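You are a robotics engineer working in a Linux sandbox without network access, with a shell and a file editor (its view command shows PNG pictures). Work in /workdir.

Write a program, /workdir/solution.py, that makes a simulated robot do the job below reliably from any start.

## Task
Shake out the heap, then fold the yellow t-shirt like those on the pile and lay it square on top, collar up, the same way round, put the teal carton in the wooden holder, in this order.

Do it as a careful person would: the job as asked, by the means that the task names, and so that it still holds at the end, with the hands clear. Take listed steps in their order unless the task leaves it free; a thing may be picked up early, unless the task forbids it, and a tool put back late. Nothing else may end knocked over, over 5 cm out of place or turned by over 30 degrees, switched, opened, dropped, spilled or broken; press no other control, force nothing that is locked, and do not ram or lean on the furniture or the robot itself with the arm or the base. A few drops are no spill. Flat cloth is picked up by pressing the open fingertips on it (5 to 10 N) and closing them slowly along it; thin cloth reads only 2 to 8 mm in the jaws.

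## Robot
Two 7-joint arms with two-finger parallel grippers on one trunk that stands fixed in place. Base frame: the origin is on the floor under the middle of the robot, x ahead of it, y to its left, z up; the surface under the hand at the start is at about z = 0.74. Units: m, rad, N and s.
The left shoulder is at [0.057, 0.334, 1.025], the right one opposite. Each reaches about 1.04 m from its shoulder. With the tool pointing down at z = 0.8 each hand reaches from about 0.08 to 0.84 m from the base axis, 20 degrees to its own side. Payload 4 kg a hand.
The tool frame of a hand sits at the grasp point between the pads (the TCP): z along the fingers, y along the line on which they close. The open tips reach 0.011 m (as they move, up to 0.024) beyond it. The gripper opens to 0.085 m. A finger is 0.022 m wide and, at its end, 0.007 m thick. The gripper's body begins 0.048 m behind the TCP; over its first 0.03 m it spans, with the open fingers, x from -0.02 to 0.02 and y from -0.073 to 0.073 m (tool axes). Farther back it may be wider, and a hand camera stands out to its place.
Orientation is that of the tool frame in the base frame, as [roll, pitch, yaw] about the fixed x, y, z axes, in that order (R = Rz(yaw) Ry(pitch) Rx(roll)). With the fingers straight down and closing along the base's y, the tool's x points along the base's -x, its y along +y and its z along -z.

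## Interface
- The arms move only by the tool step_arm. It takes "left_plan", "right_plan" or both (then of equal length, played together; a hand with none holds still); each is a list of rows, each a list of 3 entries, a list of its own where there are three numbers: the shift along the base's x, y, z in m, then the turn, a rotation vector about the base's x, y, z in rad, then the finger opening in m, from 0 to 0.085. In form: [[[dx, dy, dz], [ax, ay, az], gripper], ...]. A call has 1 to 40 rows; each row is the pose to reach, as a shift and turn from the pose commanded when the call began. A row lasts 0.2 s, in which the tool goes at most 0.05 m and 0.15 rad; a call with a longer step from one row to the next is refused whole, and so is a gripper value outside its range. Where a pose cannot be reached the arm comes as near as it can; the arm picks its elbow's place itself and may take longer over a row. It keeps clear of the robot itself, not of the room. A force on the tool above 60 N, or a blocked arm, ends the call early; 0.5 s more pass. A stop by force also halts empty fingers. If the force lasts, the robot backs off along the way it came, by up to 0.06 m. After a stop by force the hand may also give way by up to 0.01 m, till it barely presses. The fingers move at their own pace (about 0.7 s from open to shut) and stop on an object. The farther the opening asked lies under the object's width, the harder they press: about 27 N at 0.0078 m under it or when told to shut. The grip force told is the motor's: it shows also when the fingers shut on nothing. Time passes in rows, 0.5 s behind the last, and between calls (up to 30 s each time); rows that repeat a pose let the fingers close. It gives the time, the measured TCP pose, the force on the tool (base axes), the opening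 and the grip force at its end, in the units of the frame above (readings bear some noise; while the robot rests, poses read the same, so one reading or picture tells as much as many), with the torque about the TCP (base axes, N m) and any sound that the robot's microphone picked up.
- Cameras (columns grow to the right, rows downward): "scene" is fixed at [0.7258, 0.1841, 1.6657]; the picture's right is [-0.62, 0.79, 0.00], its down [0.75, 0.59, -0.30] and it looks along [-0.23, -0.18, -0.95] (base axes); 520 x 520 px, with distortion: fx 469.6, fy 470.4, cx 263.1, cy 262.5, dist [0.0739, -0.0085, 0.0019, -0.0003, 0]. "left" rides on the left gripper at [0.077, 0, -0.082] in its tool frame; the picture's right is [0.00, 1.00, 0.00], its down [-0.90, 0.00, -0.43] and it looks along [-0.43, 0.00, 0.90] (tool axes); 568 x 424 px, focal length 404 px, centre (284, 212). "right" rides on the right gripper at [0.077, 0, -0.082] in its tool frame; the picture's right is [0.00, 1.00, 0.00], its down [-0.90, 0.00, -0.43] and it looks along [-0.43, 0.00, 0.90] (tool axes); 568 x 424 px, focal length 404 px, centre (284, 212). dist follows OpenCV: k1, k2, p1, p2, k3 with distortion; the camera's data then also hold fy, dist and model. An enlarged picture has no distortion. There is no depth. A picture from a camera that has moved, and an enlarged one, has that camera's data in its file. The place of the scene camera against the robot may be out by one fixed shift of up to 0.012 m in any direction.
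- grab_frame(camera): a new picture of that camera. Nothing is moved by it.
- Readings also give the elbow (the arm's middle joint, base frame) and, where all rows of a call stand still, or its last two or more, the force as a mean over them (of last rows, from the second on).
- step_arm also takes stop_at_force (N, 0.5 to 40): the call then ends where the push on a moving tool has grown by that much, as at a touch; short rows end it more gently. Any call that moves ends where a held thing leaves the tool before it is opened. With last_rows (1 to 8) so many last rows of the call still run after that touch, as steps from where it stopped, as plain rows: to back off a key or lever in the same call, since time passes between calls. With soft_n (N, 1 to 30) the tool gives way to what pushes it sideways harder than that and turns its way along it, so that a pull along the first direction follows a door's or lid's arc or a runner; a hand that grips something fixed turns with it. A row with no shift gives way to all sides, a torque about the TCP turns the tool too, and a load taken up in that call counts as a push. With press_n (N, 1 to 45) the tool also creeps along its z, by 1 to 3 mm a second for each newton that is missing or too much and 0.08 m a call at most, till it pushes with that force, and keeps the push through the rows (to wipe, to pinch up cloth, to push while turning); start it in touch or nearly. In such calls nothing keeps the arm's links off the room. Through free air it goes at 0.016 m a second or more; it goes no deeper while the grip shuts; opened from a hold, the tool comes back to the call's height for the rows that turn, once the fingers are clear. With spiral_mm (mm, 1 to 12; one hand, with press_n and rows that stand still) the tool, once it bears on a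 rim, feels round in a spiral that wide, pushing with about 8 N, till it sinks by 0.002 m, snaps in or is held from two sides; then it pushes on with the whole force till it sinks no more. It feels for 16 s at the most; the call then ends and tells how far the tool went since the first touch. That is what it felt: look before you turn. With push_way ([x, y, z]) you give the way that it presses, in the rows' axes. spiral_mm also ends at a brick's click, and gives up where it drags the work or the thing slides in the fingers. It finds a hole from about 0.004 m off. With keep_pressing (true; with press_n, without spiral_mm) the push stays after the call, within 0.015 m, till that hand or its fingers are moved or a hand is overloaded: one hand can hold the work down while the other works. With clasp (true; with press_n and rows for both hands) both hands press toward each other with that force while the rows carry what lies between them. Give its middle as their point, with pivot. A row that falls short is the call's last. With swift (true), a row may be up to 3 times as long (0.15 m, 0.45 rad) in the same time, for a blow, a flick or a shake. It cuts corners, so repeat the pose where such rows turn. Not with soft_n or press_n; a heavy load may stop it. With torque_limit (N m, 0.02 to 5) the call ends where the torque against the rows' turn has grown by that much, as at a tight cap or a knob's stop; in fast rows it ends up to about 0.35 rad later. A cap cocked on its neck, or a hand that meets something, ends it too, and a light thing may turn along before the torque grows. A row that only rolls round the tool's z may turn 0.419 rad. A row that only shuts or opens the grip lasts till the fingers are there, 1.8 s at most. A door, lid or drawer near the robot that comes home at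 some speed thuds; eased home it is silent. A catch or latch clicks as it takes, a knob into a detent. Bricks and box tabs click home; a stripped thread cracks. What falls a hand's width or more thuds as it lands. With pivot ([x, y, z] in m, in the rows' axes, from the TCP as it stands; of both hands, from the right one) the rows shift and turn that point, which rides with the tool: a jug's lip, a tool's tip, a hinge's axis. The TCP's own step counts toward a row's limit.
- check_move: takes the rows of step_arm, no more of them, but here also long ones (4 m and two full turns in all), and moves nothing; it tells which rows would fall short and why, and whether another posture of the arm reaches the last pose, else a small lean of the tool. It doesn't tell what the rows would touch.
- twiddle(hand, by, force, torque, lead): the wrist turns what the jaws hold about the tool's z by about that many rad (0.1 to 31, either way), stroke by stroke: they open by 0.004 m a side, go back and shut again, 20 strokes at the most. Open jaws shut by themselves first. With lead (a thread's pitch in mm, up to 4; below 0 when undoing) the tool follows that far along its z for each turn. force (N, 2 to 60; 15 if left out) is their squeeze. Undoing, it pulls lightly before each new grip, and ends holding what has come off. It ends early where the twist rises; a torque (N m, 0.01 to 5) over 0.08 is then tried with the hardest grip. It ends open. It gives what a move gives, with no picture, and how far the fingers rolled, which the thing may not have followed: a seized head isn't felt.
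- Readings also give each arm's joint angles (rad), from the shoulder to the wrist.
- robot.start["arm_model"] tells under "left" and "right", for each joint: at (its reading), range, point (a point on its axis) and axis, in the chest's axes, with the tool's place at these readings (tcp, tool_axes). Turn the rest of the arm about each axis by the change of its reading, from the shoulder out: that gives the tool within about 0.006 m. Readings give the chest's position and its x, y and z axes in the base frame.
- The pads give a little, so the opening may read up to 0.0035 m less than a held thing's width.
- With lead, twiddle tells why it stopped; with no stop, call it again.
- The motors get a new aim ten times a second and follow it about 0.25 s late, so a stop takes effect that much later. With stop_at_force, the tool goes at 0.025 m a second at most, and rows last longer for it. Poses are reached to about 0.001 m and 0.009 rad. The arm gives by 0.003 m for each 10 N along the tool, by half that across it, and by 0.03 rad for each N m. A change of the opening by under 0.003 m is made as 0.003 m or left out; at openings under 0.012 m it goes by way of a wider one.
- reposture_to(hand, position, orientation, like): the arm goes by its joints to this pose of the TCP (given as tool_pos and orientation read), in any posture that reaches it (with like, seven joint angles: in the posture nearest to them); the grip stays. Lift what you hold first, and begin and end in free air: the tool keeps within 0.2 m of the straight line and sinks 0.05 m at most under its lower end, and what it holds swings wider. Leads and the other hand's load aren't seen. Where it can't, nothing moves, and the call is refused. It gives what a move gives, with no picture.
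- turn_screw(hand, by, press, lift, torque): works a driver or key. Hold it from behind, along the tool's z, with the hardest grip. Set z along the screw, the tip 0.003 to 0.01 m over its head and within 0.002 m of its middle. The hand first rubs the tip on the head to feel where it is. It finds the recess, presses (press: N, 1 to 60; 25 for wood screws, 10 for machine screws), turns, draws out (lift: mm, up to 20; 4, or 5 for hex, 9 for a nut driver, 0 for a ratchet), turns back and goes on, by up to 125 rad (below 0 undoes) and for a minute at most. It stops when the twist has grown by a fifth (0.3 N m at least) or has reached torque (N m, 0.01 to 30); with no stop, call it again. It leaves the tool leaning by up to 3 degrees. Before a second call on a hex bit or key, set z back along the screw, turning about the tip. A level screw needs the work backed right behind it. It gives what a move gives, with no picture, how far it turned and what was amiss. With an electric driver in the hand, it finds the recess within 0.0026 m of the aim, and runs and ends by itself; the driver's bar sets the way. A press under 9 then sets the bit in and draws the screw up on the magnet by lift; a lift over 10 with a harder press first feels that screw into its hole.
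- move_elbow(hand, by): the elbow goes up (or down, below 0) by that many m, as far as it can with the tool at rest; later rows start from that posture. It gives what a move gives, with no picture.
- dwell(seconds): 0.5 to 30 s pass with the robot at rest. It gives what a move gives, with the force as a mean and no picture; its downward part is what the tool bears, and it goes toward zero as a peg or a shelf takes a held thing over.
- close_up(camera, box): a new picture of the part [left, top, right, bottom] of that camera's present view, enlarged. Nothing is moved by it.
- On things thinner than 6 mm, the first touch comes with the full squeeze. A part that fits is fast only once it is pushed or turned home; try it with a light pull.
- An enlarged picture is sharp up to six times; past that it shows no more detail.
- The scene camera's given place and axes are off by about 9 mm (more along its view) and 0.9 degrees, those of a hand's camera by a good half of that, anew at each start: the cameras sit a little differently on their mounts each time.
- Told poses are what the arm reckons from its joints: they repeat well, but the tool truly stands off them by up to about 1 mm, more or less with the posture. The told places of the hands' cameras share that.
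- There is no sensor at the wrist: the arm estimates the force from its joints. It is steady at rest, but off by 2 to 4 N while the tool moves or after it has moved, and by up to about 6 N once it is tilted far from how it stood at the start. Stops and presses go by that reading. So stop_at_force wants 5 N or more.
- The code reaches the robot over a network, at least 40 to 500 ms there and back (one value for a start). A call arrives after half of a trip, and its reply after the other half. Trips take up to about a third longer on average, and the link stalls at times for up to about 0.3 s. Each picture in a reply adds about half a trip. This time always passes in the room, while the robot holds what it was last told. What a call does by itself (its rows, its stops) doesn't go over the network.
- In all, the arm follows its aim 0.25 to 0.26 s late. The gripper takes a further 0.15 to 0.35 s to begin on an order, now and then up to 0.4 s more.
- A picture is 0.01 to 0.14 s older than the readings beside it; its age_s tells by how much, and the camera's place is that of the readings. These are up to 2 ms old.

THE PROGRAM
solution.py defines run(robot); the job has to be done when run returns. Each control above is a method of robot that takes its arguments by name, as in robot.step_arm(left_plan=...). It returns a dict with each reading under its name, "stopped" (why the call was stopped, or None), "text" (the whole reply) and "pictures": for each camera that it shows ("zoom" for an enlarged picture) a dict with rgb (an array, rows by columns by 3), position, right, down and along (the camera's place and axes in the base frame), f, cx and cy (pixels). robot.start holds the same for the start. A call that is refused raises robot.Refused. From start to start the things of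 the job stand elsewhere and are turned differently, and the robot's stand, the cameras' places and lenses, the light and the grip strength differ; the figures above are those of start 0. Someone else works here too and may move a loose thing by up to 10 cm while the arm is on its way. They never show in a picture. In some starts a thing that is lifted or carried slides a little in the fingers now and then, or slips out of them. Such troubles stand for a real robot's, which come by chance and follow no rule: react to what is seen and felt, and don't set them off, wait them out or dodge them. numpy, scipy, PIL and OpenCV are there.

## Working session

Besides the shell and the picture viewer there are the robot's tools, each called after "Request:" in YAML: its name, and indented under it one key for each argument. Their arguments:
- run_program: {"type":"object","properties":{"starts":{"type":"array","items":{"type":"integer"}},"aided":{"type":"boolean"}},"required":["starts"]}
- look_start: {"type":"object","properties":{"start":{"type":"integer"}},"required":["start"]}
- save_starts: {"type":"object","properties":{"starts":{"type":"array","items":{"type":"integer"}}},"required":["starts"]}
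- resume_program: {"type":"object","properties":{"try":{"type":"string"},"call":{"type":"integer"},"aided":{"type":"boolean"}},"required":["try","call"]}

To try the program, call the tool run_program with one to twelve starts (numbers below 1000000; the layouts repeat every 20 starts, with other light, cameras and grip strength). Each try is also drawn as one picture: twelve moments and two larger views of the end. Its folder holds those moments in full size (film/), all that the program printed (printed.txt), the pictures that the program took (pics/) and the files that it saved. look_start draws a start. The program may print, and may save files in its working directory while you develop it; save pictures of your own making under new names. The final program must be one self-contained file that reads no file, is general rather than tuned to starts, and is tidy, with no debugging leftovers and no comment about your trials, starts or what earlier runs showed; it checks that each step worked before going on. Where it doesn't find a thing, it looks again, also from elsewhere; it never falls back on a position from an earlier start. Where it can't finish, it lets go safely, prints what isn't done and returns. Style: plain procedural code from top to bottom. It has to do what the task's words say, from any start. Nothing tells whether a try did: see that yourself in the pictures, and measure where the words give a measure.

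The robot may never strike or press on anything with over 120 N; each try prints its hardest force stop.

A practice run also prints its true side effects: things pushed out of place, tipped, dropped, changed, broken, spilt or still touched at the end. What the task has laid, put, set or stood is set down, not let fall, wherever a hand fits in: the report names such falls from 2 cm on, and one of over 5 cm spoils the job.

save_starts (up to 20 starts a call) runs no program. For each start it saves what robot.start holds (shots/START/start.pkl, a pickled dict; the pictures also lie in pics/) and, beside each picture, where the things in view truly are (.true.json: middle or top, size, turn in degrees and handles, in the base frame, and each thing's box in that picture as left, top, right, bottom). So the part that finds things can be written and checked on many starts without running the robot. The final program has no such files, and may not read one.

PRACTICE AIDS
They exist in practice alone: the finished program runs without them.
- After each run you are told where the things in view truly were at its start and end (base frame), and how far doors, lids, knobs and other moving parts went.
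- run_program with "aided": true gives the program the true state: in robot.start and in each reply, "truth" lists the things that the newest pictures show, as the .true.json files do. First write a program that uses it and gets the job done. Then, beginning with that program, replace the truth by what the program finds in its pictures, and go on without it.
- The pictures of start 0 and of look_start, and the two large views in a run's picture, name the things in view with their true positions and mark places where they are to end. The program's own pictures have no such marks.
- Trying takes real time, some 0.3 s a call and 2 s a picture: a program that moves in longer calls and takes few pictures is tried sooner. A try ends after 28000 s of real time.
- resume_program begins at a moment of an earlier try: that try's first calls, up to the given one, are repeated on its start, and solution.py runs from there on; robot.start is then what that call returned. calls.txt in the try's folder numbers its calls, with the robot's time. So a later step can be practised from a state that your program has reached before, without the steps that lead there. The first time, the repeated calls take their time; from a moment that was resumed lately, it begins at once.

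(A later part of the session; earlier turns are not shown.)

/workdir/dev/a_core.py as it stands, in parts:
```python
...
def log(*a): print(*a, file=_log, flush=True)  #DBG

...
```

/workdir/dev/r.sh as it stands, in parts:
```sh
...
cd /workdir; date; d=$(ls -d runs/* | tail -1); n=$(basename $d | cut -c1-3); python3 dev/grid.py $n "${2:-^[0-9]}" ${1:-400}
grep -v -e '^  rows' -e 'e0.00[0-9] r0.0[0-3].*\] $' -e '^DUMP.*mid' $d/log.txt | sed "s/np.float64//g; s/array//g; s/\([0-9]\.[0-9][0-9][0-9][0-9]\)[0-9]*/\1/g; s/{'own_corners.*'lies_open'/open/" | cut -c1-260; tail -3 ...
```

View /workdir/view/m1.jpg

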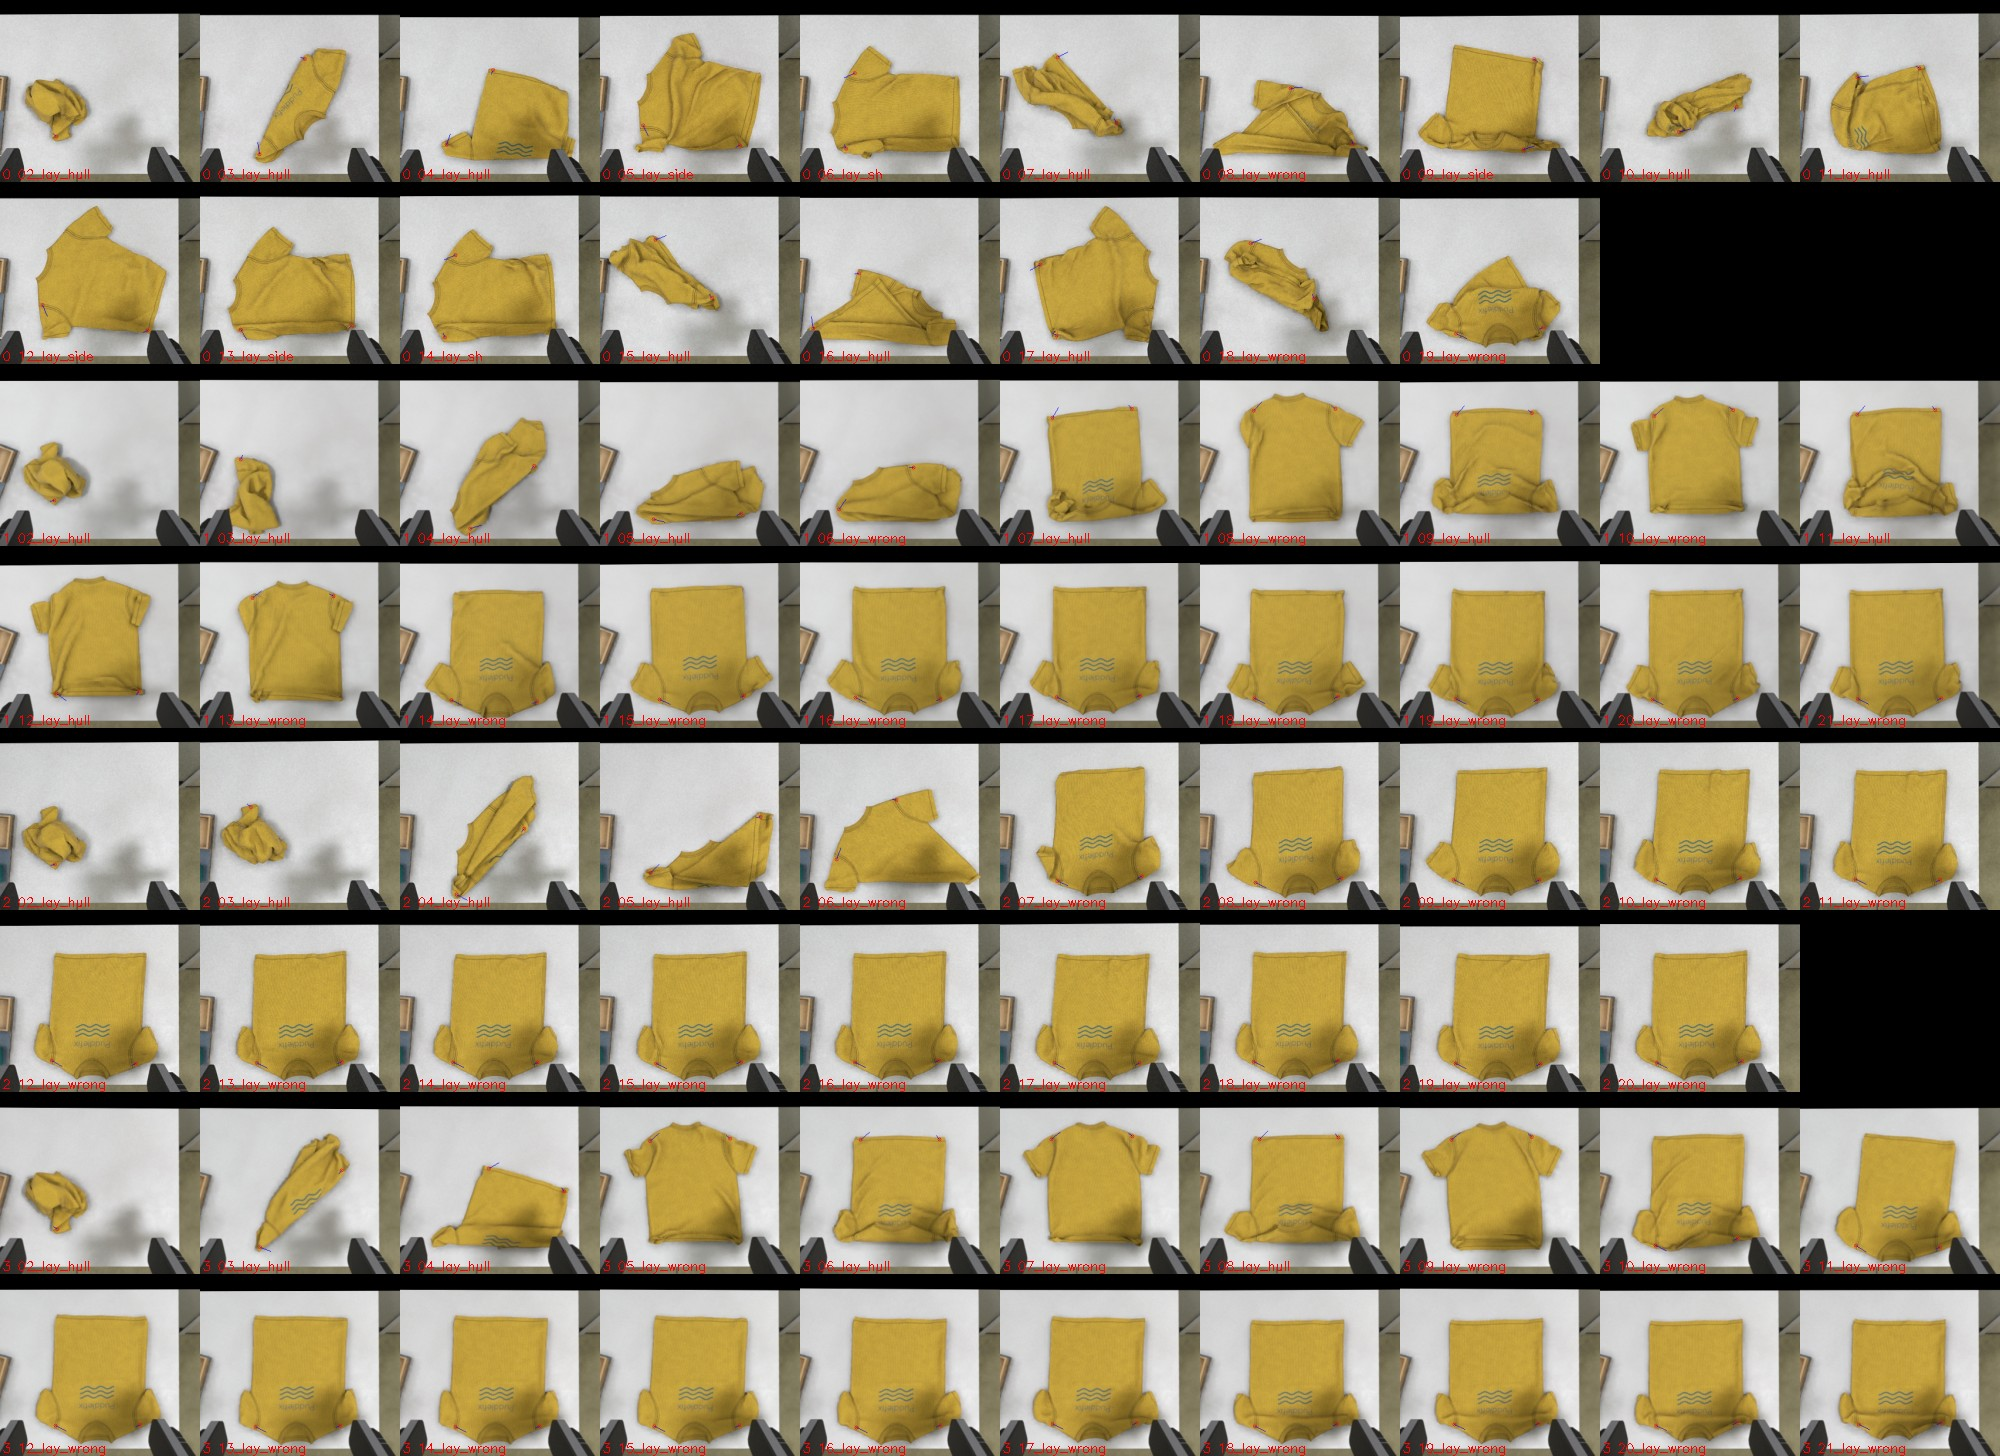

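View /workdir/view/m2.jpg

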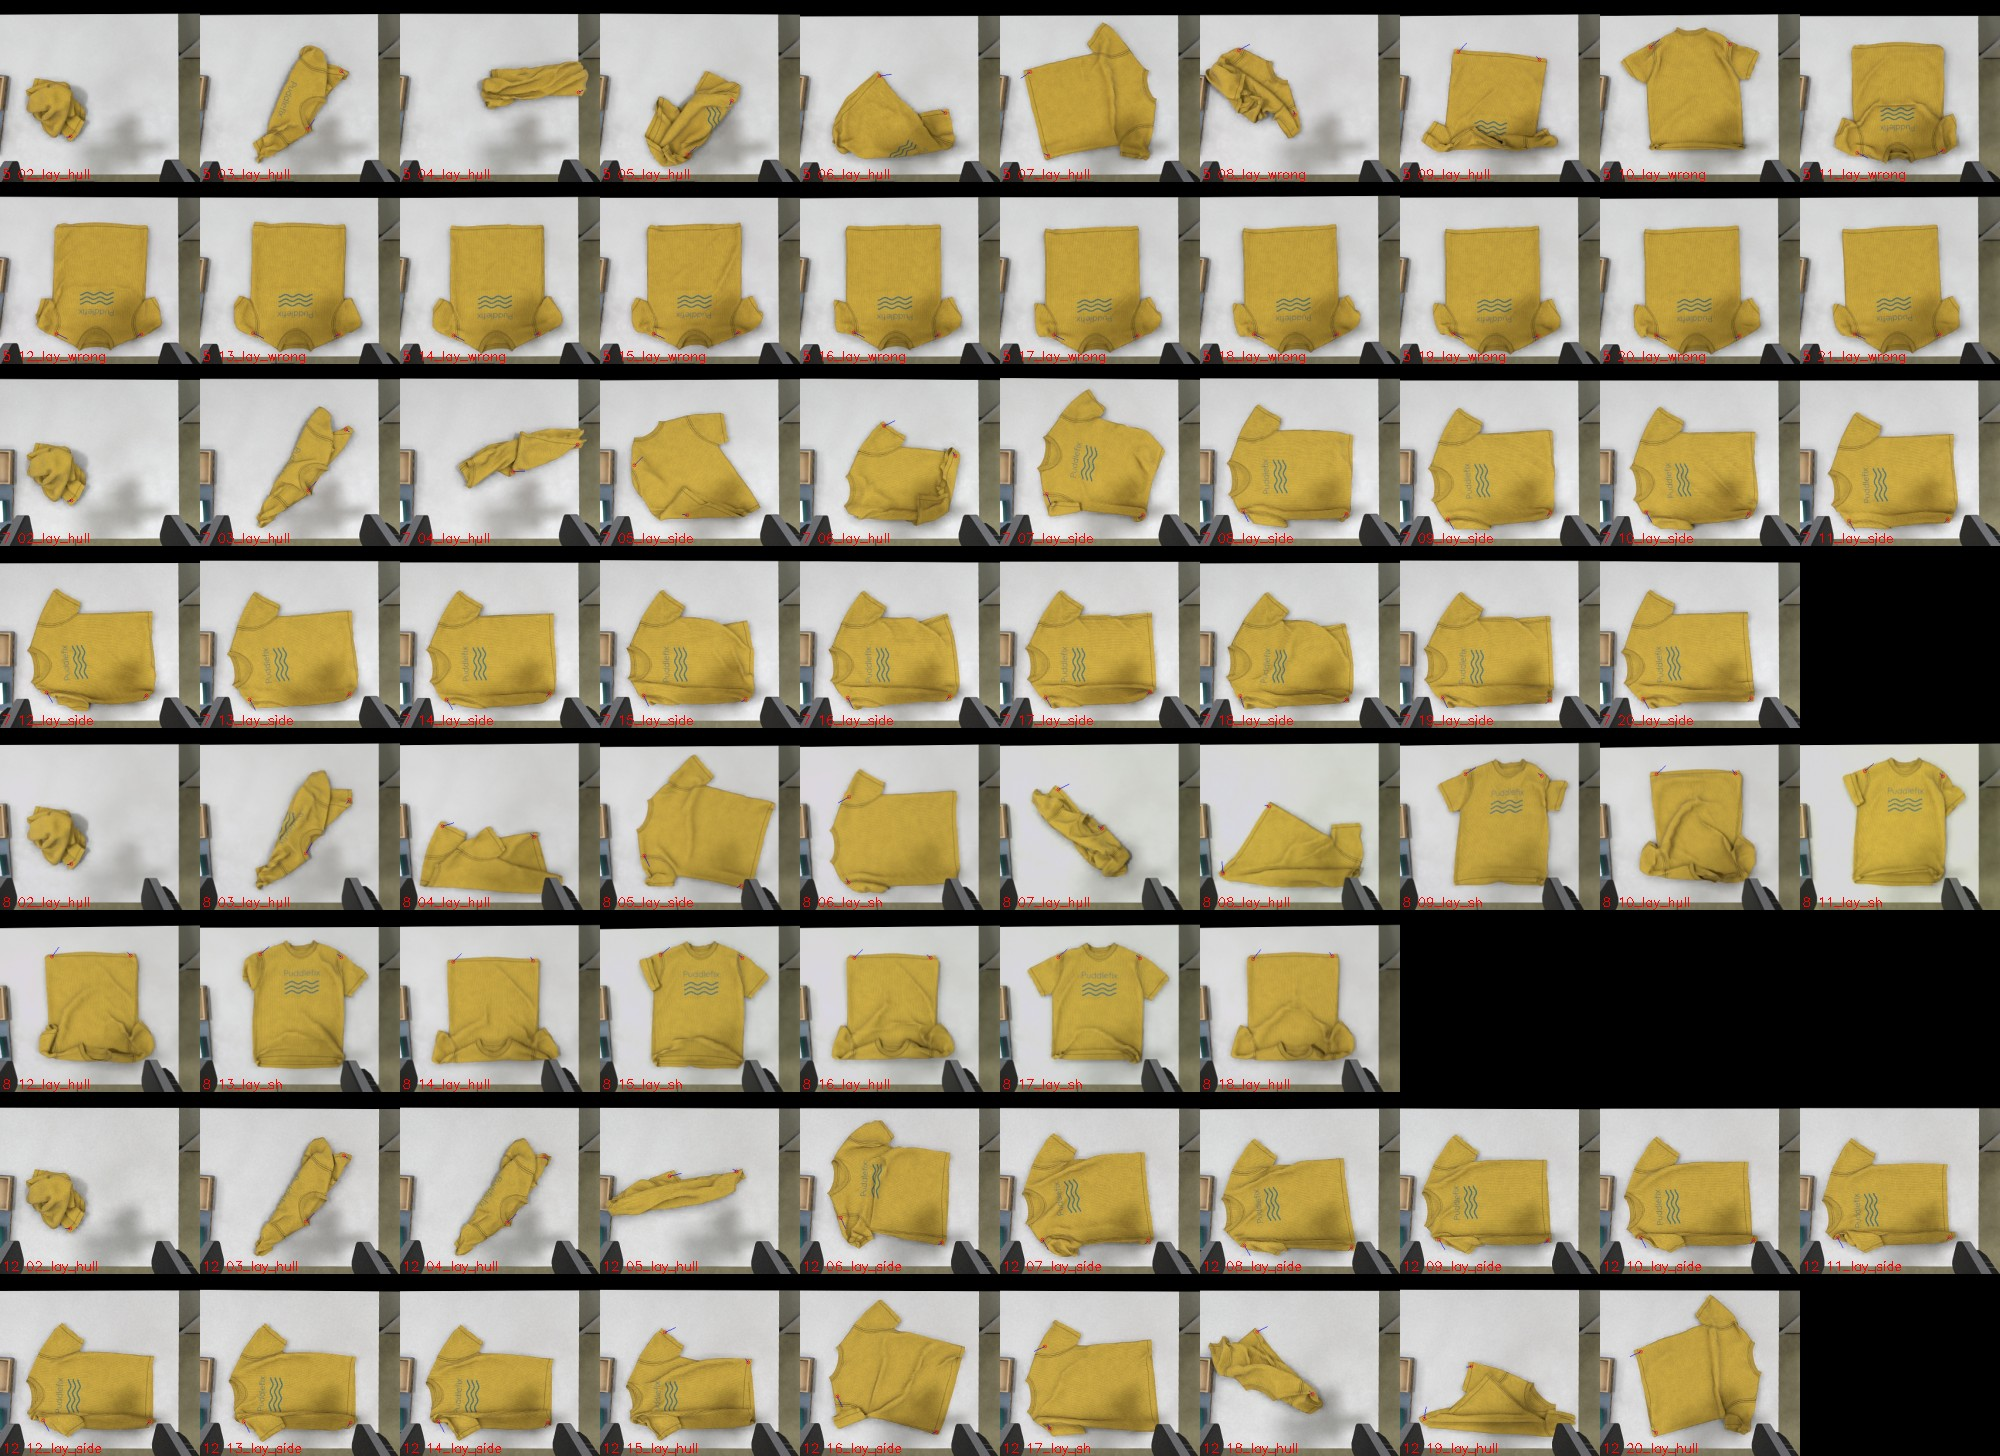

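View /workdir/view/m3.jpg

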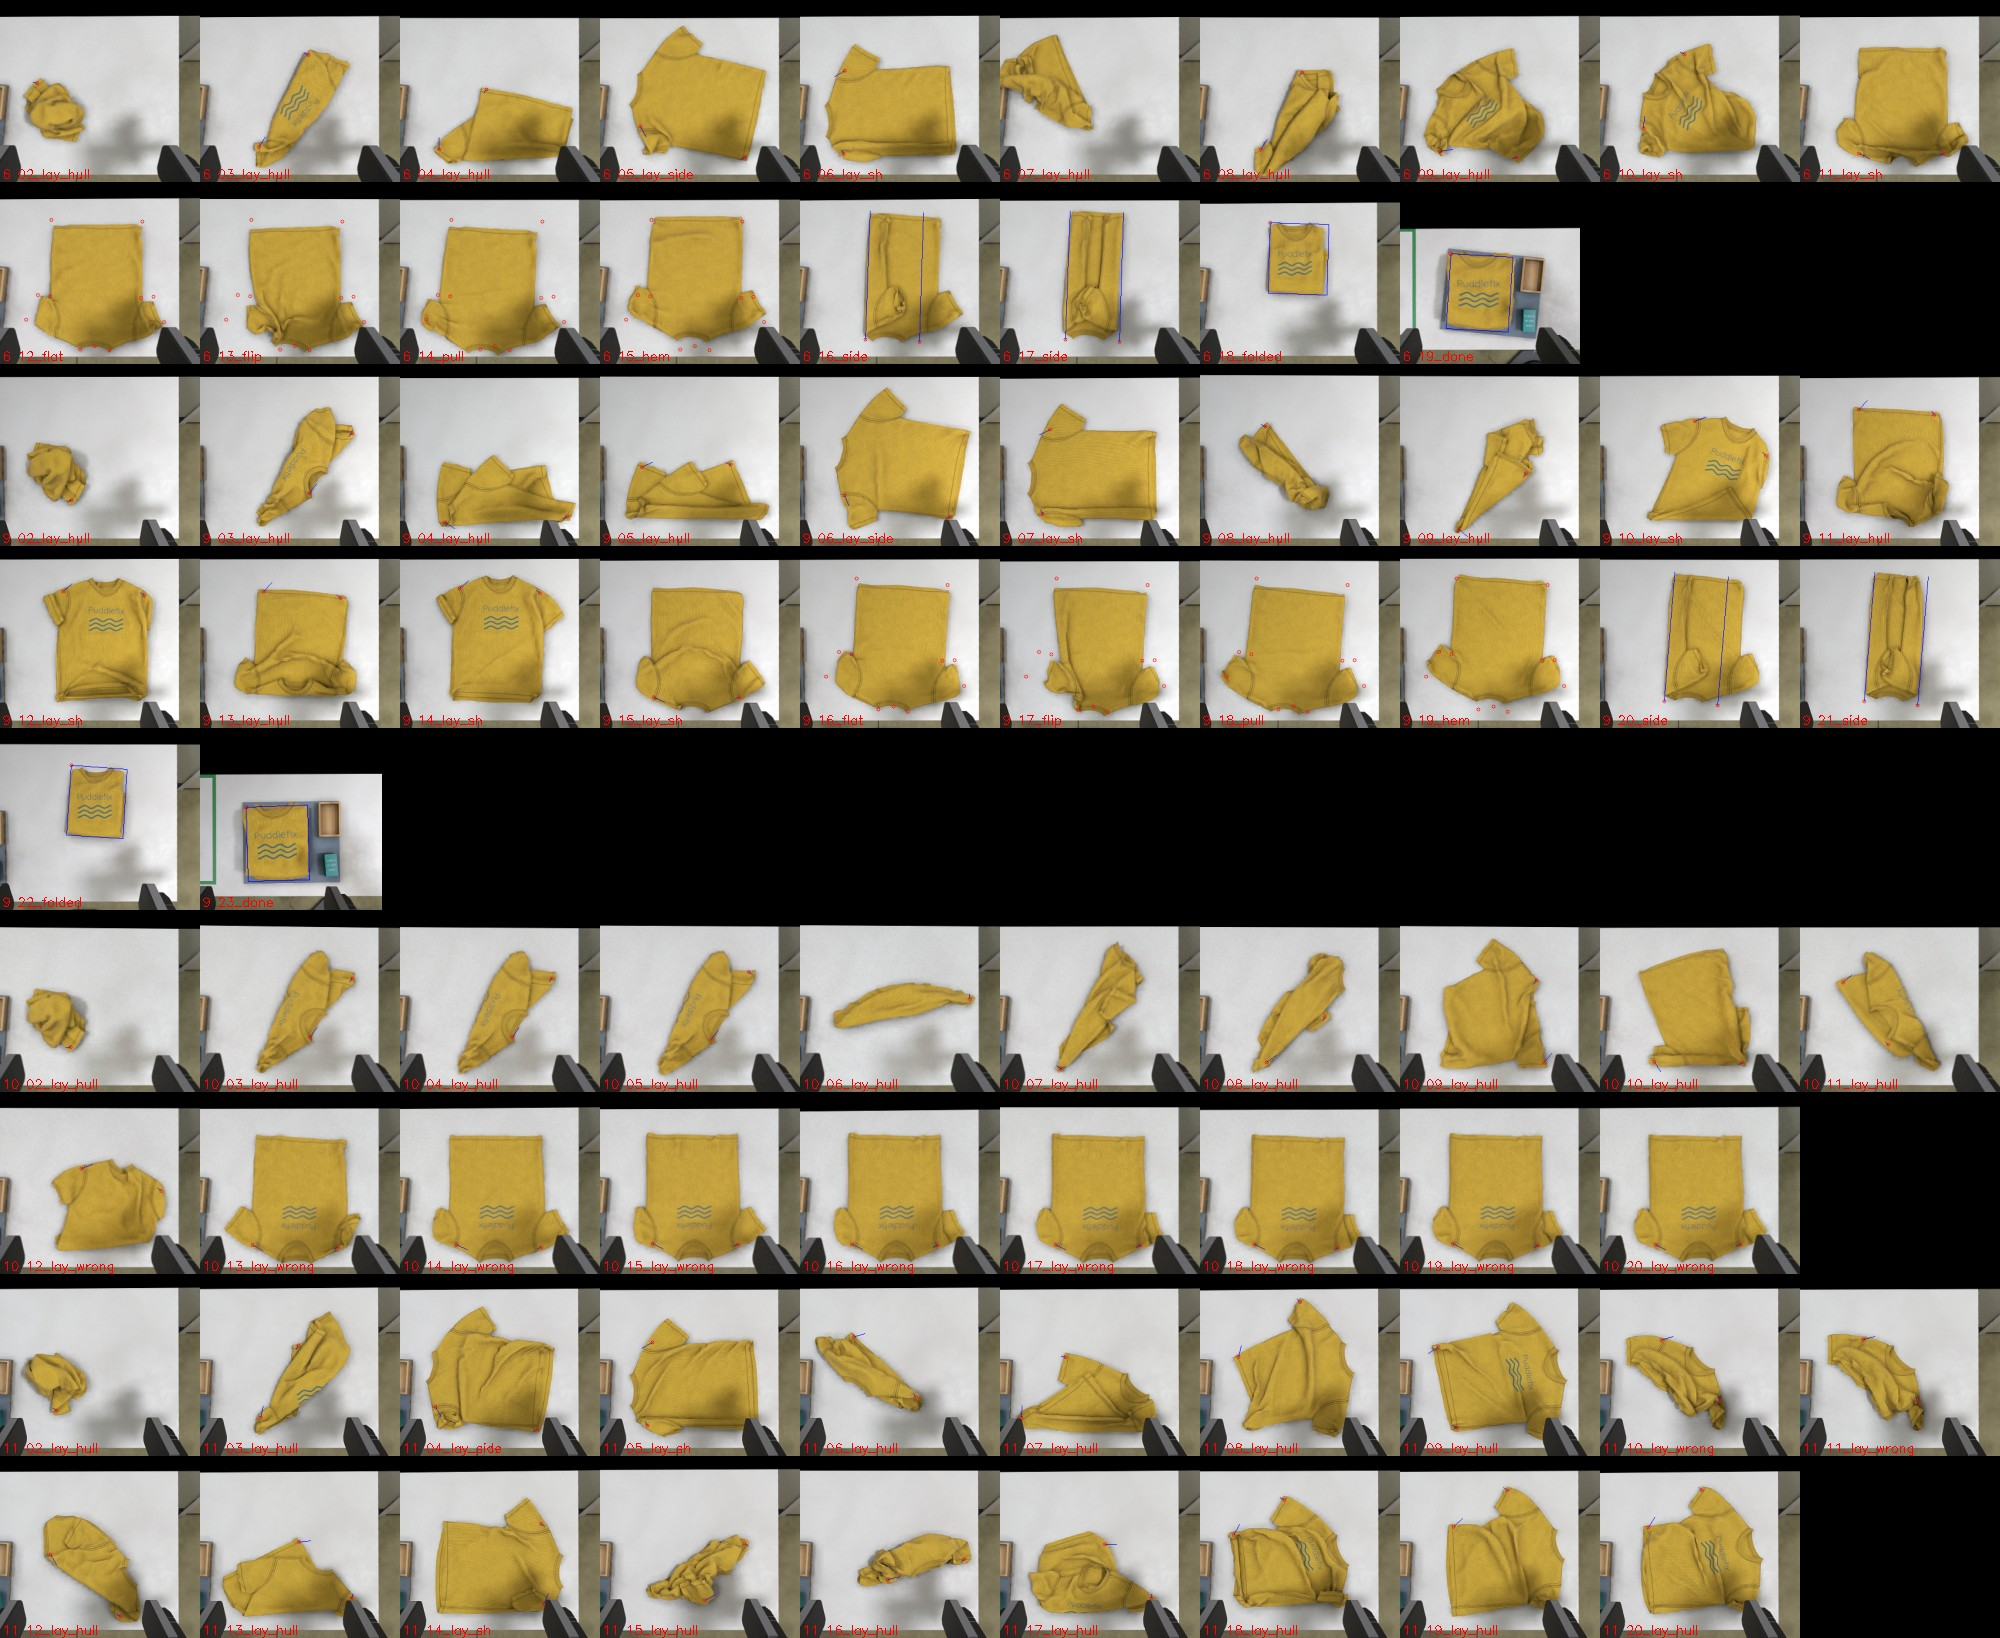

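```bash
cd /workdir; awk '/DUMP 06_lay_sh/,/DUMP 07/' runs/030_start6/log.txt | cut -c1-230; echo; awk '/DUMP 14_lay_side/,/DUMP 15/' runs/030_start11/log.txt | cut -c1-230
```

```text
DUMP 06_lay_sh {'own_corners': [[0.811, -0.246, 0.751], [0.524, -0.262, 0.757], [0.538, 0.052, 0.75], [0.879, 0.082, 0.744]], 'neck': [0.63, 0.166, 0.742], 'lies_open': 0.89, 'top_z': 0.776}
  rows 11 gap 0.030
  l t=236.3 w4 [0.797 0.113 0.834] e0.001 r0.00 0.0356 [-0.3, 0.5, -0.7] [0.2, 1.2, 0.0, 0.5, -0.3, 1.2, -2.2] 
  r t=236.3 w4 [0.514 0.11  0.833] e0.001 r0.00 0.0352 [-1.6, 0.4, -0.2] [0.7, 0.9, -0.1, 1.2, 0.2, 1.0, -0.4] 
  rows 3 gap 0.030
  l t=238.1 w5 [0.797 0.113 0.769] e0.001 r0.01 0.0356 [-1.8, 0.4, -1.0] [0.2, 1.3, 0.0, 0.6, -0.3, 1.1, -2.2] 
  r t=238.1 w5 [0.514 0.11  0.768] e0.001 r0.00 0.0352 [0.7, -0.8, 0.9] [0.7, 1.0, -0.1, 1.2, 0.2, 0.9, -0.4] 
  rows 2 gap 0.038
  l t=241.0 w25 [0.798 0.111 0.768] e0.003 r0.00 0.0033 [-0.3, -0.8, 5.7] [0.2, 1.3, 0.0, 0.6, -0.3, 1.1, -2.2] 
  r t=241.0 w25 [0.516 0.11  0.768] e0.001 r0.01 0.0029 [-1.1, -0.6, 8.4] [0.7, 1.0, -0.1, 1.2, 0.2, 0.9, -0.4] 
  rows 27 gap 0.036
  late [array([ 0.096,  0.049, -0.223]), array([-0.109,  0.161, -0.213])]
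  l t=247.0 w43 [0.766 0.117 1.055] e0.246 r1.58 0.0033 [0.1, -0.3, -0.9] [0.7, 1.0, 1.5, 0.7, -1.3, 1.6, -3.1] 
  r t=247.0 w43 [ 0.562 -0.044  1.064] e0.288 r0.80 0.0029 [2.5, 0.0, -0.6] [0.4, 0.7, -0.3, 0.8, 0.2, 1.6, 0.3] the arm fell short
  rows 43 gap 0.044
  l t=252.0 w29 [0.763 0.163 1.054] e0.073 r0.01 0.0033 [-1.0, -3.0, -0.1] [0.6, 1.0, 1.5, 0.8, -1.3, 1.6, -2.9] stopped in row 19 (left hand): the force on the tool changed by as much as was asked; the 
  r t=252.0 w29 [ 0.563 -0.093  1.064] e0.070 r0.01 0.0029 [4.5, 4.3, 0.2] [0.3, 0.6, -0.3, 0.9, 0.2, 1.6, 0.4] stopped in row 19 (left hand): the force on the tool changed by as much as was asked; the 
  rows 1 gap 0.123
  l t=253.3 w7 [0.765 0.158 1.055] e0.002 r0.00 0.0033 [-0.8, -1.8, 0.0] [0.6, 1.0, 1.5, 0.8, -1.3, 1.6, -3.0] 
  r t=253.3 w7 [ 0.562 -0.088  1.065] e0.001 r0.00 0.0029 [3.5, 1.7, -0.7] [0.3, 0.6, -0.3, 0.9, 0.2, 1.6, 0.4] 
  rows 13 gap 0.123
  l t=256.9 w28 [0.765 0.158 1.057] e0.004 r0.01 0.0033 [-1.6, -1.8, -2.0] [0.6, 1.0, 1.5, 0.8, -1.3, 1.6, -3.0] 
  r t=256.9 w28 [ 0.561 -0.087  1.066] e0.002 r0.00 0.0029 [2.5, 3.0, -0.5] [0.3, 0.6, -0.3, 0.9, 0.2, 1.6, 0.4] 
WIDTH 0.24173480041823303 {'left': np.float64(-1.5707963267948966), 'right': np.float64(1.5707963267948966)}
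  rows 31 gap 0.112
  late [array([0.245, 0.096, 0.286]), array([0.061, 0.101, 0.298])]
  l t=259.9 w17 [0.773 0.154 1.062] e0.387 r1.43 0.0033 [-0.9, -1.8, -1.7] [0.6, 1.1, 1.7, 0.7, -1.5, 1.7, -3.1] 
  r t=259.9 w17 [ 0.589 -0.098  1.076] e0.320 r1.05 0.0029 [1.2, 1.2, 0.8] [0.3, 0.7, -0.3, 0.9, 0.2, 1.6, 0.5] the arm fell short
  rows 1 gap 0.125
  l t=262.6 w19 [0.773 0.154 1.061] e0.001 r0.00 0.0299 [0.0, -1.4, -1.9] [0.6, 1.1, 1.7, 0.7, -1.5, 1.7, -3.1] 
  r t=262.6 w19 [ 0.589 -0.098  1.076] e0.000 r0.00 0.0297 [-0.2, -0.2, 0.4] [0.3, 0.7, -0.3, 0.9, 0.2, 1.6, 0.5] 
  rows 3 gap 0.125
  late [array([-0.   , -0.   , -0.011]), array([-0.   , -0.   , -0.001])]
  l t=265.8 w2 [0.742 0.173 1.13 ] e0.012 r0.01 0.0299 [0.5, -0.4, -1.5] [0.6, 1.0, 1.7, 0.7, -1.4, 1.8, -3.1] 
  r t=265.8 w2 [ 0.559 -0.118  1.156] e0.000 r0.01 0.0297 [0.7, -0.2, -1.0] [0.3, 0.6, -0.3, 0.7, 0.2, 1.8, 0.5] the arm fell short
posture left 275.9 [-0.04, 0.274, 0.012, 1.6, -0.009, 1.115, 0.056]
  rows 7 gap 0.187
  l t=279.0 w2 [ 0.556 -0.04   1.25 ] e0.001 r0.01 0.0851 [0.5, 1.4, -1.1] [0.8, 0.5, -0.1, 0.6, 0.5, 1.6, -0.8] 
  r t=279.0 w2 [ 0.52 -0.35  1.03] e0.000 r0.00 0.0847 [0.6, -1.1, 0.6] [-0.1, 0.3, -0.0, 1.6, 0.0, 1.1, 0.0] 
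CHOOSE overlap 0.37 misfit 0.0067 front 0 [0.83 0.26 1.33] [0.7  0.18 2.31]
DUMP 07_lay_hull {'own_corners': [[0.918, 0.067, 0.751], [0.662, -0.036, 0.752], [0.609, -0.043, 0.747], [0.785, 0.221, 0.741]], 'neck': [0.697, 0.139, 0.743], 'lies_open': 0.39, 'top_z': 0.812}
```

```bash
cd /workdir; cat runs/030_start*/log.txt | grep '^  [lr] t' | sed 's/.*\] //' | sed 's/[0-9.]\+/N/g' | sort | uniq -c | sort -rn | head; for s in 6 9 8; do grep -e FOLDED -e DONE -e STICKS -e HOLDER -e CARTON -e COLLAR -e SLEEVES runs/030_start$s/log.txt | sed "s/np.float64//g; s/array//g; s/\([0-9]\.[0-9][0-9][0-9]\)[0-9]*/\1/g" | cut -c1-270; done; grep -h CAL runs/030_start*/log.txt
```

```text
   4707 
    120 stopped in row N (right hand): the force on the tool changed by as much as was asked; the
    114 stopped in row N (left hand): the force on the tool changed by as much as was asked; the 
     81 stopped in row N (left hand): the force on the tool changed by as much as was asked; the c
     70 stopped in row N (right hand): the force on the tool changed by as much as was asked; the 
     49 the arm fell short
      3 stopped in row N (right hand): the held thing left the tool; the commanded pose is now th
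SLEEVES [(0.714), (0.878)]
SLEEVES [(0.988), (0.995)]
STICKS -1 0.004
STICKS 1 -0.000
COLLAR [ 0.575 -0.046 -0.069] -0.036 0.361 0.267 [0.003, 0.004]
FOLDED [ 0.778 -0.075 -0.027] 0.240 0.200 0.895 0.012 ({'corners': [[-0.117, -0.084], [0.106, -0.078], [0.109, 0.097], [-0.113, 0.099]], 'own_corners': [[0.037, 0.026], [0.028, -0.039], [0.046, 0.042], [0.033, -0.01]], 'neck': [0.119, 0.018]}, 0.774)
DONE beyond 0.011 print -0.020 0.001 height 0.034 ({'corners': [[-0.097, -0.092], [0.109, -0.095], [0.118, 0.097], [-0.093, 0.093]], 'own_corners': [[0.057, 0.027], [0.041, -0.043], [0.067, 0.027], [0.046, -0.023]], 'neck': [0.12, 0.01]}, 0.827)
HOLDER [ 0.690  0.275 -0.099 ] 0.108 0.071 {'name': 'wooden holder', 'top': [0.69, 0.276, 0.753], 'size': [0.056, 0.096], 'yaw': -96.0} (([0.545, 0.290, 0.        ]), (0.071), (0.041), 0.009)
CARTON (([0.545, 0.290, 0.        ]), (0.071), (0.041), 0.009) (([ 0.545,  0.290, -0.035]), (0.070), (0.039), 0.009) {'name': 'teal carton', 'centre': [0.546, 0.291, 0.763], 'size': [0.038, 0.07, 0.028], 'yaw': -92.0, 'tilt': 0, 'foot_top_z': [0.749, 0.777]}
HOLDER [ 0.690  0.275 -0.103] 0.108 0.071 {'name': 'wooden holder', 'top': [0.69, 0.276, 0.753], 'size': [0.056, 0.096], 'yaw': -96.0} (([ 0.574 ,  0.302, -0.071 ]), (0.070), (0.042), 0.009)
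CARTON (([ 0.574 ,  0.302, -0.071 ]), (0.070), (0.042), 0.009) (([ 0.573,  0.303, -0.071 ]), (0.070), (0.041), 0.009) {'name': 'teal carton', 'centre': [0.574, 0.302, 0.763], 'size': [0.038, 0.07, 0.028], 'yaw': -95.0, 'tilt': 0, 'foot_top_z': [0.749, 0.777]}
HOLDER [ 0.690  0.275 -0.106] 0.108 0.071 {'name': 'wooden holder', 'top': [0.69, 0.276, 0.753], 'size': [0.056, 0.096], 'yaw': -96.0} (([ 0.693,  0.272, -0.110]), (0.070), (0.043), 0.0)
SLEEVES [(0.782), (0.922)]
SLEEVES [(0.995), (0.988)]
STICKS -1 0.008
STICKS 1 -0.002
COLLAR [ 0.580 -0.053 -0.053] -0.043 0.362 0.267 [0.003, 0.004]
FOLDED [ 0.788 -0.069 -0.066] 0.237 0.191 0.904 0.005 ({'corners': [[-0.118, -0.083], [0.102, -0.083], [0.102, 0.091], [-0.113, 0.094]], 'own_corners': [[0.046, 0.018], [0.041, -0.033], [0.021, 0.022], [0.024, -0.036]], 'neck': [0.107, 0.01]}, 0.776)
DONE beyond 0.010 print -0.023 0.003 height 0.037 ({'corners': [[-0.09, 0.096], [-0.09, -0.087], [0.108, -0.088], [0.107, 0.098]], 'own_corners': [[0.068, 0.022], [0.056, -0.029], [0.045, 0.023], [0.039, -0.036]], 'neck': [0.116, 0.01]}, 0.827)
HOLDER [0.697 0.286  0.021] 0.108 0.070 {'name': 'wooden holder', 'top': [0.697, 0.287, 0.753], 'size': [0.056, 0.096], 'yaw': -89.0} (([0.552, 0.284, 0.083]), (0.072), (0.042), 0.009)
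CARTON (([0.552, 0.284, 0.083]), (0.072), (0.042), 0.009) (([0.552, 0.285, 0.083]), (0.070), (0.039), 0.009) {'name': 'teal carton', 'centre': [0.552, 0.285, 0.763], 'size': [0.038, 0.07, 0.028], 'yaw': -85.0, 'tilt': 0, 'foot_top_z': [0.749, 0.777]}
HOLDER [0.697 0.286 0.023] 0.108 0.070 {'name': 'wooden holder', 'top': [0.697, 0.287, 0.753], 'size': [0.056, 0.096], 'yaw': -89.0} (([0.700, 0.283, 0.        ]), (0.067), (0.039), 0.0)
HOLDER [0.716 0.271 0.071] 0.108 0.070 {'name': 'wooden holder', 'top': [0.715, 0.271, 0.753], 'size': [0.056, 0.096], 'yaw': -86.0} (([0.572, 0.258, 0.135]), (0.071), (0.036), 0.009)
CARTON (([0.572, 0.258, 0.135]), (0.071), (0.036), 0.009) None {'name': 'teal carton', 'centre': [0.571, 0.261, 0.763], 'size': [0.038, 0.07, 0.028], 'yaw': -82.0, 'tilt': 0, 'foot_top_z': [0.749, 0.777]}
HOLDER [0.716 0.272 0.090] 0.105 0.067 {'name': 'wooden holder', 'top': [0.715, 0.271, 0.753], 'size': [0.056, 0.096], 'yaw': -86.0} (([0.571, 0.260, 0.135]), (0.075), (0.045), 0.009)
CARTON (([0.571, 0.260, 0.135]), (0.075), (0.045), 0.009) None {'name': 'teal carton', 'centre': [0.571, 0.261, 0.763], 'size': [0.038, 0.07, 0.028], 'yaw': -82.0, 'tilt': 0, 'foot_top_z': [0.749, 0.777]}
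HOLDER [0.716 0.271 0.071] 0.108 0.070 {'name': 'wooden holder', 'top': [0.715, 0.271, 0.753], 'size': [0.056, 0.096], 'yaw': -86.0} (([0.571    , 0.260, 0.141]), (0.076), (0.046), 0.009)
CARTON (([0.571    , 0.260, 0.141]), (0.076), (0.046), 0.009) None {'name': 'teal carton', 'centre': [0.571, 0.261, 0.763], 'size': [0.038, 0.07, 0.028], 'yaw': -82.0, 'tilt': 0, 'foot_top_z': [0.749, 0.777]}
HOLDER [0.716 0.271 0.066] 0.108 0.070 {'name': 'wooden holder', 'top': [0.715, 0.271, 0.753], 'size': [0.056, 0.096], 'yaw': -86.0} (([0.571, 0.260, 0.135]), (0.074), (0.043), 0.009)
CARTON (([0.571, 0.260, 0.135]), (0.074), (0.043), 0.009) (([0.571, 0.259, 0.124  ]), (0.073), (0.045), 0.009) {'name': 'teal carton', 'centre': [0.571, 0.261, 0.763], 'size': [0.038, 0.07, 0.028], 'yaw': -82.0, 'tilt': 0, 'foot_top_z': [0.749, 0.777]}
HOLDER [0.716 0.271 0.071] 0.108 0.070 {'name': 'wooden holder', 'top': [0.715, 0.271, 0.753], 'size': [0.056, 0.096], 'yaw': -86.0} (([0.571, 0.261, 0.129]), (0.074), (0.043), 0.009)
CARTON (([0.571, 0.261, 0.129]), (0.074), (0.043), 0.009) (([0.570 , 0.261, 0.124]), (0.071), (0.041), 0.009) {'name': 'teal carton', 'centre': [0.57, 0.261, 0.763], 'size': [0.038, 0.07, 0.028], 'yaw': -82.0, 'tilt': 0, 'foot_top_z': [0.749, 0.777]}
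HOLDER [0.716 0.270 0.062] 0.107 0.072 {'name': 'wooden holder', 'top': [0.715, 0.271, 0.753], 'size': [0.056, 0.096], 'yaw': -86.0} (([0.721, 0.280, 0.066]), (0.070), (0.037), 0.0)
CAL [ 2.8  1.9 -2.5 -2.  -3.6 -0.8] 803 511
CAL [-5.7  3.2 -4.5 -5.4 -1.4 -0.8] 1013 762
CAL [-0.3  5.8 -2.8 -0.9 -0.9 -1.5] 952 619
CAL [  4.3   2.8 -14.6  -4.6   5.7  -0.6] 930 733
CAL [ 0.4  1.8 -0.8 -5.   5.7  6.3] 965 707
CAL [ 4.3 -0.9  0.4  0.9 -0.  -1.2] 1019 646
CAL [ 1.   2.9 -6.7 -4.7  0.2  3.1] 859 579
CAL [-2.3 -4.7  9.1 -1.3 -0.6 -0.2] 747 547
CAL [ 0.7  6.2 12.1  7.5 -2.7 -1.2] 944 653
CAL [-6.7 -0.1  1.4 -1.3  1.3  4.5] 1006 778
CAL [ 7.5  0.1 -2.  -9.3  3.5 -6.2] 1292 1020
CAL [10.7 -2.   4.7  8.3  1.2  0.8] 764 581
```

```bash
cd /workdir; cat > dev/short.py <<'E'
import sys,glob,re
for d in sorted(glob.glob(f'/workdir/runs/{sys.argv[1]}_start*'),key=lambda s:int(s.split('start')[1])):
    L=open(d+'/log.txt').read().split('\n'); last=''; seen=None
    for i,l in enumerate(L):
        if l.startswith('DUMP'): last=l.split()[1]
        if ('fell short' in l or 'left the tool' in l or 'blocked' in l or 'above' in l) and seen!=last:
            seen=last
            j=i
            while not L[j].startswith('  rows'): j-=1
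            print(d.split('start')[1],last,L[j].strip())
            for k in range(j+1,j+4):
                m=re.match(r'  ([lr]) t=\S+ w\d+ (\[.*?\]) (e\S+ r\S+) \S+ \[.*?\] (\[.*?\]) ?(.*)',L[k])
                if L[k].startswith('  rows'): break
                if m: print('    ',m[1],m[2],m[3],m[4],m[5][-30:])
E
python3 dev/short.py 030
```

```text
0 06_lay_sh rows 28 gap -1.000
     l [0.763 0.098 1.062] e0.237 r1.53 [0.5, 1.0, 1.4, 0.7, -1.4, 1.6, -3.1] 
     r [ 0.574 -0.057  1.081] e0.259 r0.81 [0.4, 0.7, -0.3, 0.7, 0.2, 1.7, 0.3] the arm fell short
0 09_lay_side rows 11 gap 0.034
     l [ 0.531 -0.155  0.84 ] e0.010 r0.01 [0.7, 1.1, -0.4, 0.7, 0.4, 1.4, 0.3] 
     r [ 0.835 -0.203  0.834] e0.001 r0.01 [0.2, 1.2, 0.5, 0.5, -0.9, 1.3, -2.0] the arm fell short
0 14_lay_sh rows 27 gap 0.032
     l [0.766 0.098 1.059] e0.240 r1.64 [0.6, 1.0, 1.4, 0.7, -1.3, 1.6, -3.1] 
     r [ 0.554 -0.048  1.064] e0.290 r0.85 [0.4, 0.7, -0.3, 0.9, 0.2, 1.6, 0.2] the arm fell short
0 17_lay_hull rows 27 gap 0.025
     l [0.734 0.114 1.05 ] e0.244 r1.62 [0.6, 1.0, 1.4, 0.6, -1.4, 1.7, -3.1] 
     r [ 0.573 -0.054  1.063] e0.270 r0.60 [0.4, 0.7, -0.3, 0.8, 0.2, 1.7, 0.6] the arm fell short
1 02_lay_hull rows 23 gap 0.128
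     r [0.568 0.073 1.198] e0.374 r0.55 [0.7, 0.6, -0.1, 0.6, 0.2, 1.6, -0.3] ; the commanded pose is now th
5 03_lay_hull rows 27 gap 0.039
     l [ 0.629 -0.029  1.078] e0.215 r0.67 [0.6, 0.7, -0.0, 0.7, 0.0, 1.4, 0.5] 
     r [ 0.744 -0.212  1.066] e0.227 r1.46 [0.5, 1.0, 1.6, 0.7, -1.4, 1.8, -3.1] the arm fell short
5 07_lay_hull rows 27 gap 0.045
     l [0.754 0.142 1.062] e0.241 r1.52 [0.6, 1.1, 1.7, 0.8, -1.5, 1.7, -3.1] 
     r [ 0.573 -0.064  1.08 ] e0.264 r0.55 [0.3, 0.7, -0.3, 0.8, 0.2, 1.7, 0.7] the arm fell short
6 06_lay_sh rows 27 gap 0.036
     l [0.766 0.117 1.055] e0.246 r1.58 [0.7, 1.0, 1.5, 0.7, -1.3, 1.6, -3.1] 
     r [ 0.562 -0.044  1.064] e0.288 r0.80 [0.4, 0.7, -0.3, 0.8, 0.2, 1.6, 0.3] the arm fell short
6 15_hem rows 8 gap 0.022
     l [0.899 0.072 0.823] e0.010 r0.01 [0.0, 1.2, -0.5, 0.8, 0.2, 0.4, 0.5] 
     r [0.624 0.147 0.83 ] e0.005 r0.01 [1.1, 1.0, 0.4, 1.2, 0.5, 0.6, -1.4] the arm fell short
7 03_lay_hull rows 27 gap 0.046
     l [ 0.633 -0.026  1.08 ] e0.213 r0.58 [0.5, 0.7, -0.1, 0.7, 0.1, 1.4, 0.5] 
     r [ 0.756 -0.225  1.065] e0.232 r1.45 [0.5, 1.0, 1.6, 0.7, -1.4, 1.7, -3.1] the arm fell short
8 06_lay_sh rows 27 gap 0.037
     l [0.77  0.11  1.054] e0.247 r1.60 [0.7, 1.1, 1.7, 0.7, -1.5, 1.6, -3.1] 
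     r [ 0.56  -0.056  1.064] e0.285 r0.80 [0.4, 0.7, -0.3, 0.9, 0.2, 1.6, 0.3] the arm fell short
9 07_lay_sh rows 27 gap 0.034
     l [0.774 0.109 1.067] e0.237 r1.53 [0.7, 1.1, 1.7, 0.8, -1.5, 1.5, -3.1] 
     r [ 0.571 -0.059  1.079] e0.267 r0.79 [0.4, 0.7, -0.3, 0.7, 0.2, 1.7, 0.4] the arm fell short
9 18_pull rows 3 gap 0.210
     l [0.927 0.067 0.839] e0.011 r0.01 [0.1, 1.3, -0.4, 0.5, 0.2, 0.6, 0.5] 
     r [ 0.909 -0.239  0.846] e0.006 r0.01 [-0.0, 1.2, -0.2, 0.5, -0.1, 0.9, 0.7] the arm fell short
10 05_lay_hull rows 27 gap 0.049
     l [ 0.628 -0.026  1.079] e0.219 r0.66 [0.5, 0.8, -0.1, 0.6, 0.1, 1.6, 0.5] 
     r [ 0.764 -0.237  1.062] e0.239 r1.43 [0.5, 1.1, 1.7, 0.6, -1.5, 1.8, -3.1] the arm fell short
11 05_lay_sh rows 27 gap 0.024
     l [0.771 0.103 1.055] e0.246 r1.61 [0.6, 1.1, 1.7, 0.7, -1.5, 1.6, -3.1] 
     r [ 0.564 -0.052  1.065] e0.283 r0.81 [0.4, 0.7, -0.3, 0.8, 0.2, 1.6, 0.3] the arm fell short
11 09_lay_hull rows 27 gap -1.000
     l [0.752 0.122 1.056] e0.242 r1.57 [0.6, 1.1, 1.7, 0.7, -1.5, 1.7, -3.1] 
     r [ 0.572 -0.063  1.062] e0.275 r0.56 [0.3, 0.7, -0.3, 0.8, 0.2, 1.6, 0.7] the arm fell short
11 11_lay_wrong rows 20 gap 0.050
     l [0.727 0.066 1.141] e0.148 r0.18 [0.3, 0.8, -0.4, 0.6, 0.3, 1.4, 1.0] ; the commanded pose is now th
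     r [ 0.647 -0.187  1.142] e0.139 r0.62 [0.2, 0.7, -0.3, 0.6, 0.2, 1.8, 0.8] ; the commanded pose is now th
11 14_lay_sh rows 11 gap 0.023
     l [ 0.531 -0.205  0.862] e0.035 r0.01 [0.8, 0.9, -0.2, 1.0, 0.4, 1.0, -0.7] 
     r [ 0.806 -0.224  0.834] e0.001 r0.00 [0.1, 1.2, 0.3, 0.6, -0.6, 1.2, -2.1] the arm fell short
11 15_lay_hull rows 27 gap 0.036
     l [ 0.604 -0.023  1.081] e0.217 r0.50 [0.6, 0.7, 0.1, 0.6, -0.1, 1.6, 0.8] 
     r [ 0.715 -0.218  1.064] e0.221 r1.48 [0.5, 1.1, 1.7, 0.6, -1.4, 1.9, -3.1] the arm fell short
12 04_lay_hull rows 27 gap 0.049
     l [ 0.626 -0.02   1.079] e0.215 r0.59 [0.5, 0.8, -0.1, 0.6, 0.1, 1.6, 0.6] 
     r [ 0.758 -0.225  1.064] e0.233 r1.45 [0.5, 1.0, 1.6, 0.7, -1.4, 1.7, -3.1] the arm fell short
12 17_lay_sh rows 27 gap 0.037
     l [0.756 0.114 1.063] e0.235 r1.61 [0.6, 1.0, 1.5, 0.7, -1.3, 1.6, -3.1] 
     r [ 0.57  -0.068  1.08 ] e0.260 r0.76 [0.4, 0.7, -0.3, 0.8, 0.2, 1.7, 0.4] the arm fell short
12 20_lay_hull rows 27 gap 0.051
     l [0.74  0.117 1.072] e0.222 r1.54 [0.7, 1.0, 1.7, 0.8, -1.4, 1.7, -3.1] 
     r [ 0.566 -0.075  1.081] e0.256 r0.57 [0.3, 0.7, -0.4, 0.8, 0.2, 1.7, 0.7] the arm fell short
```

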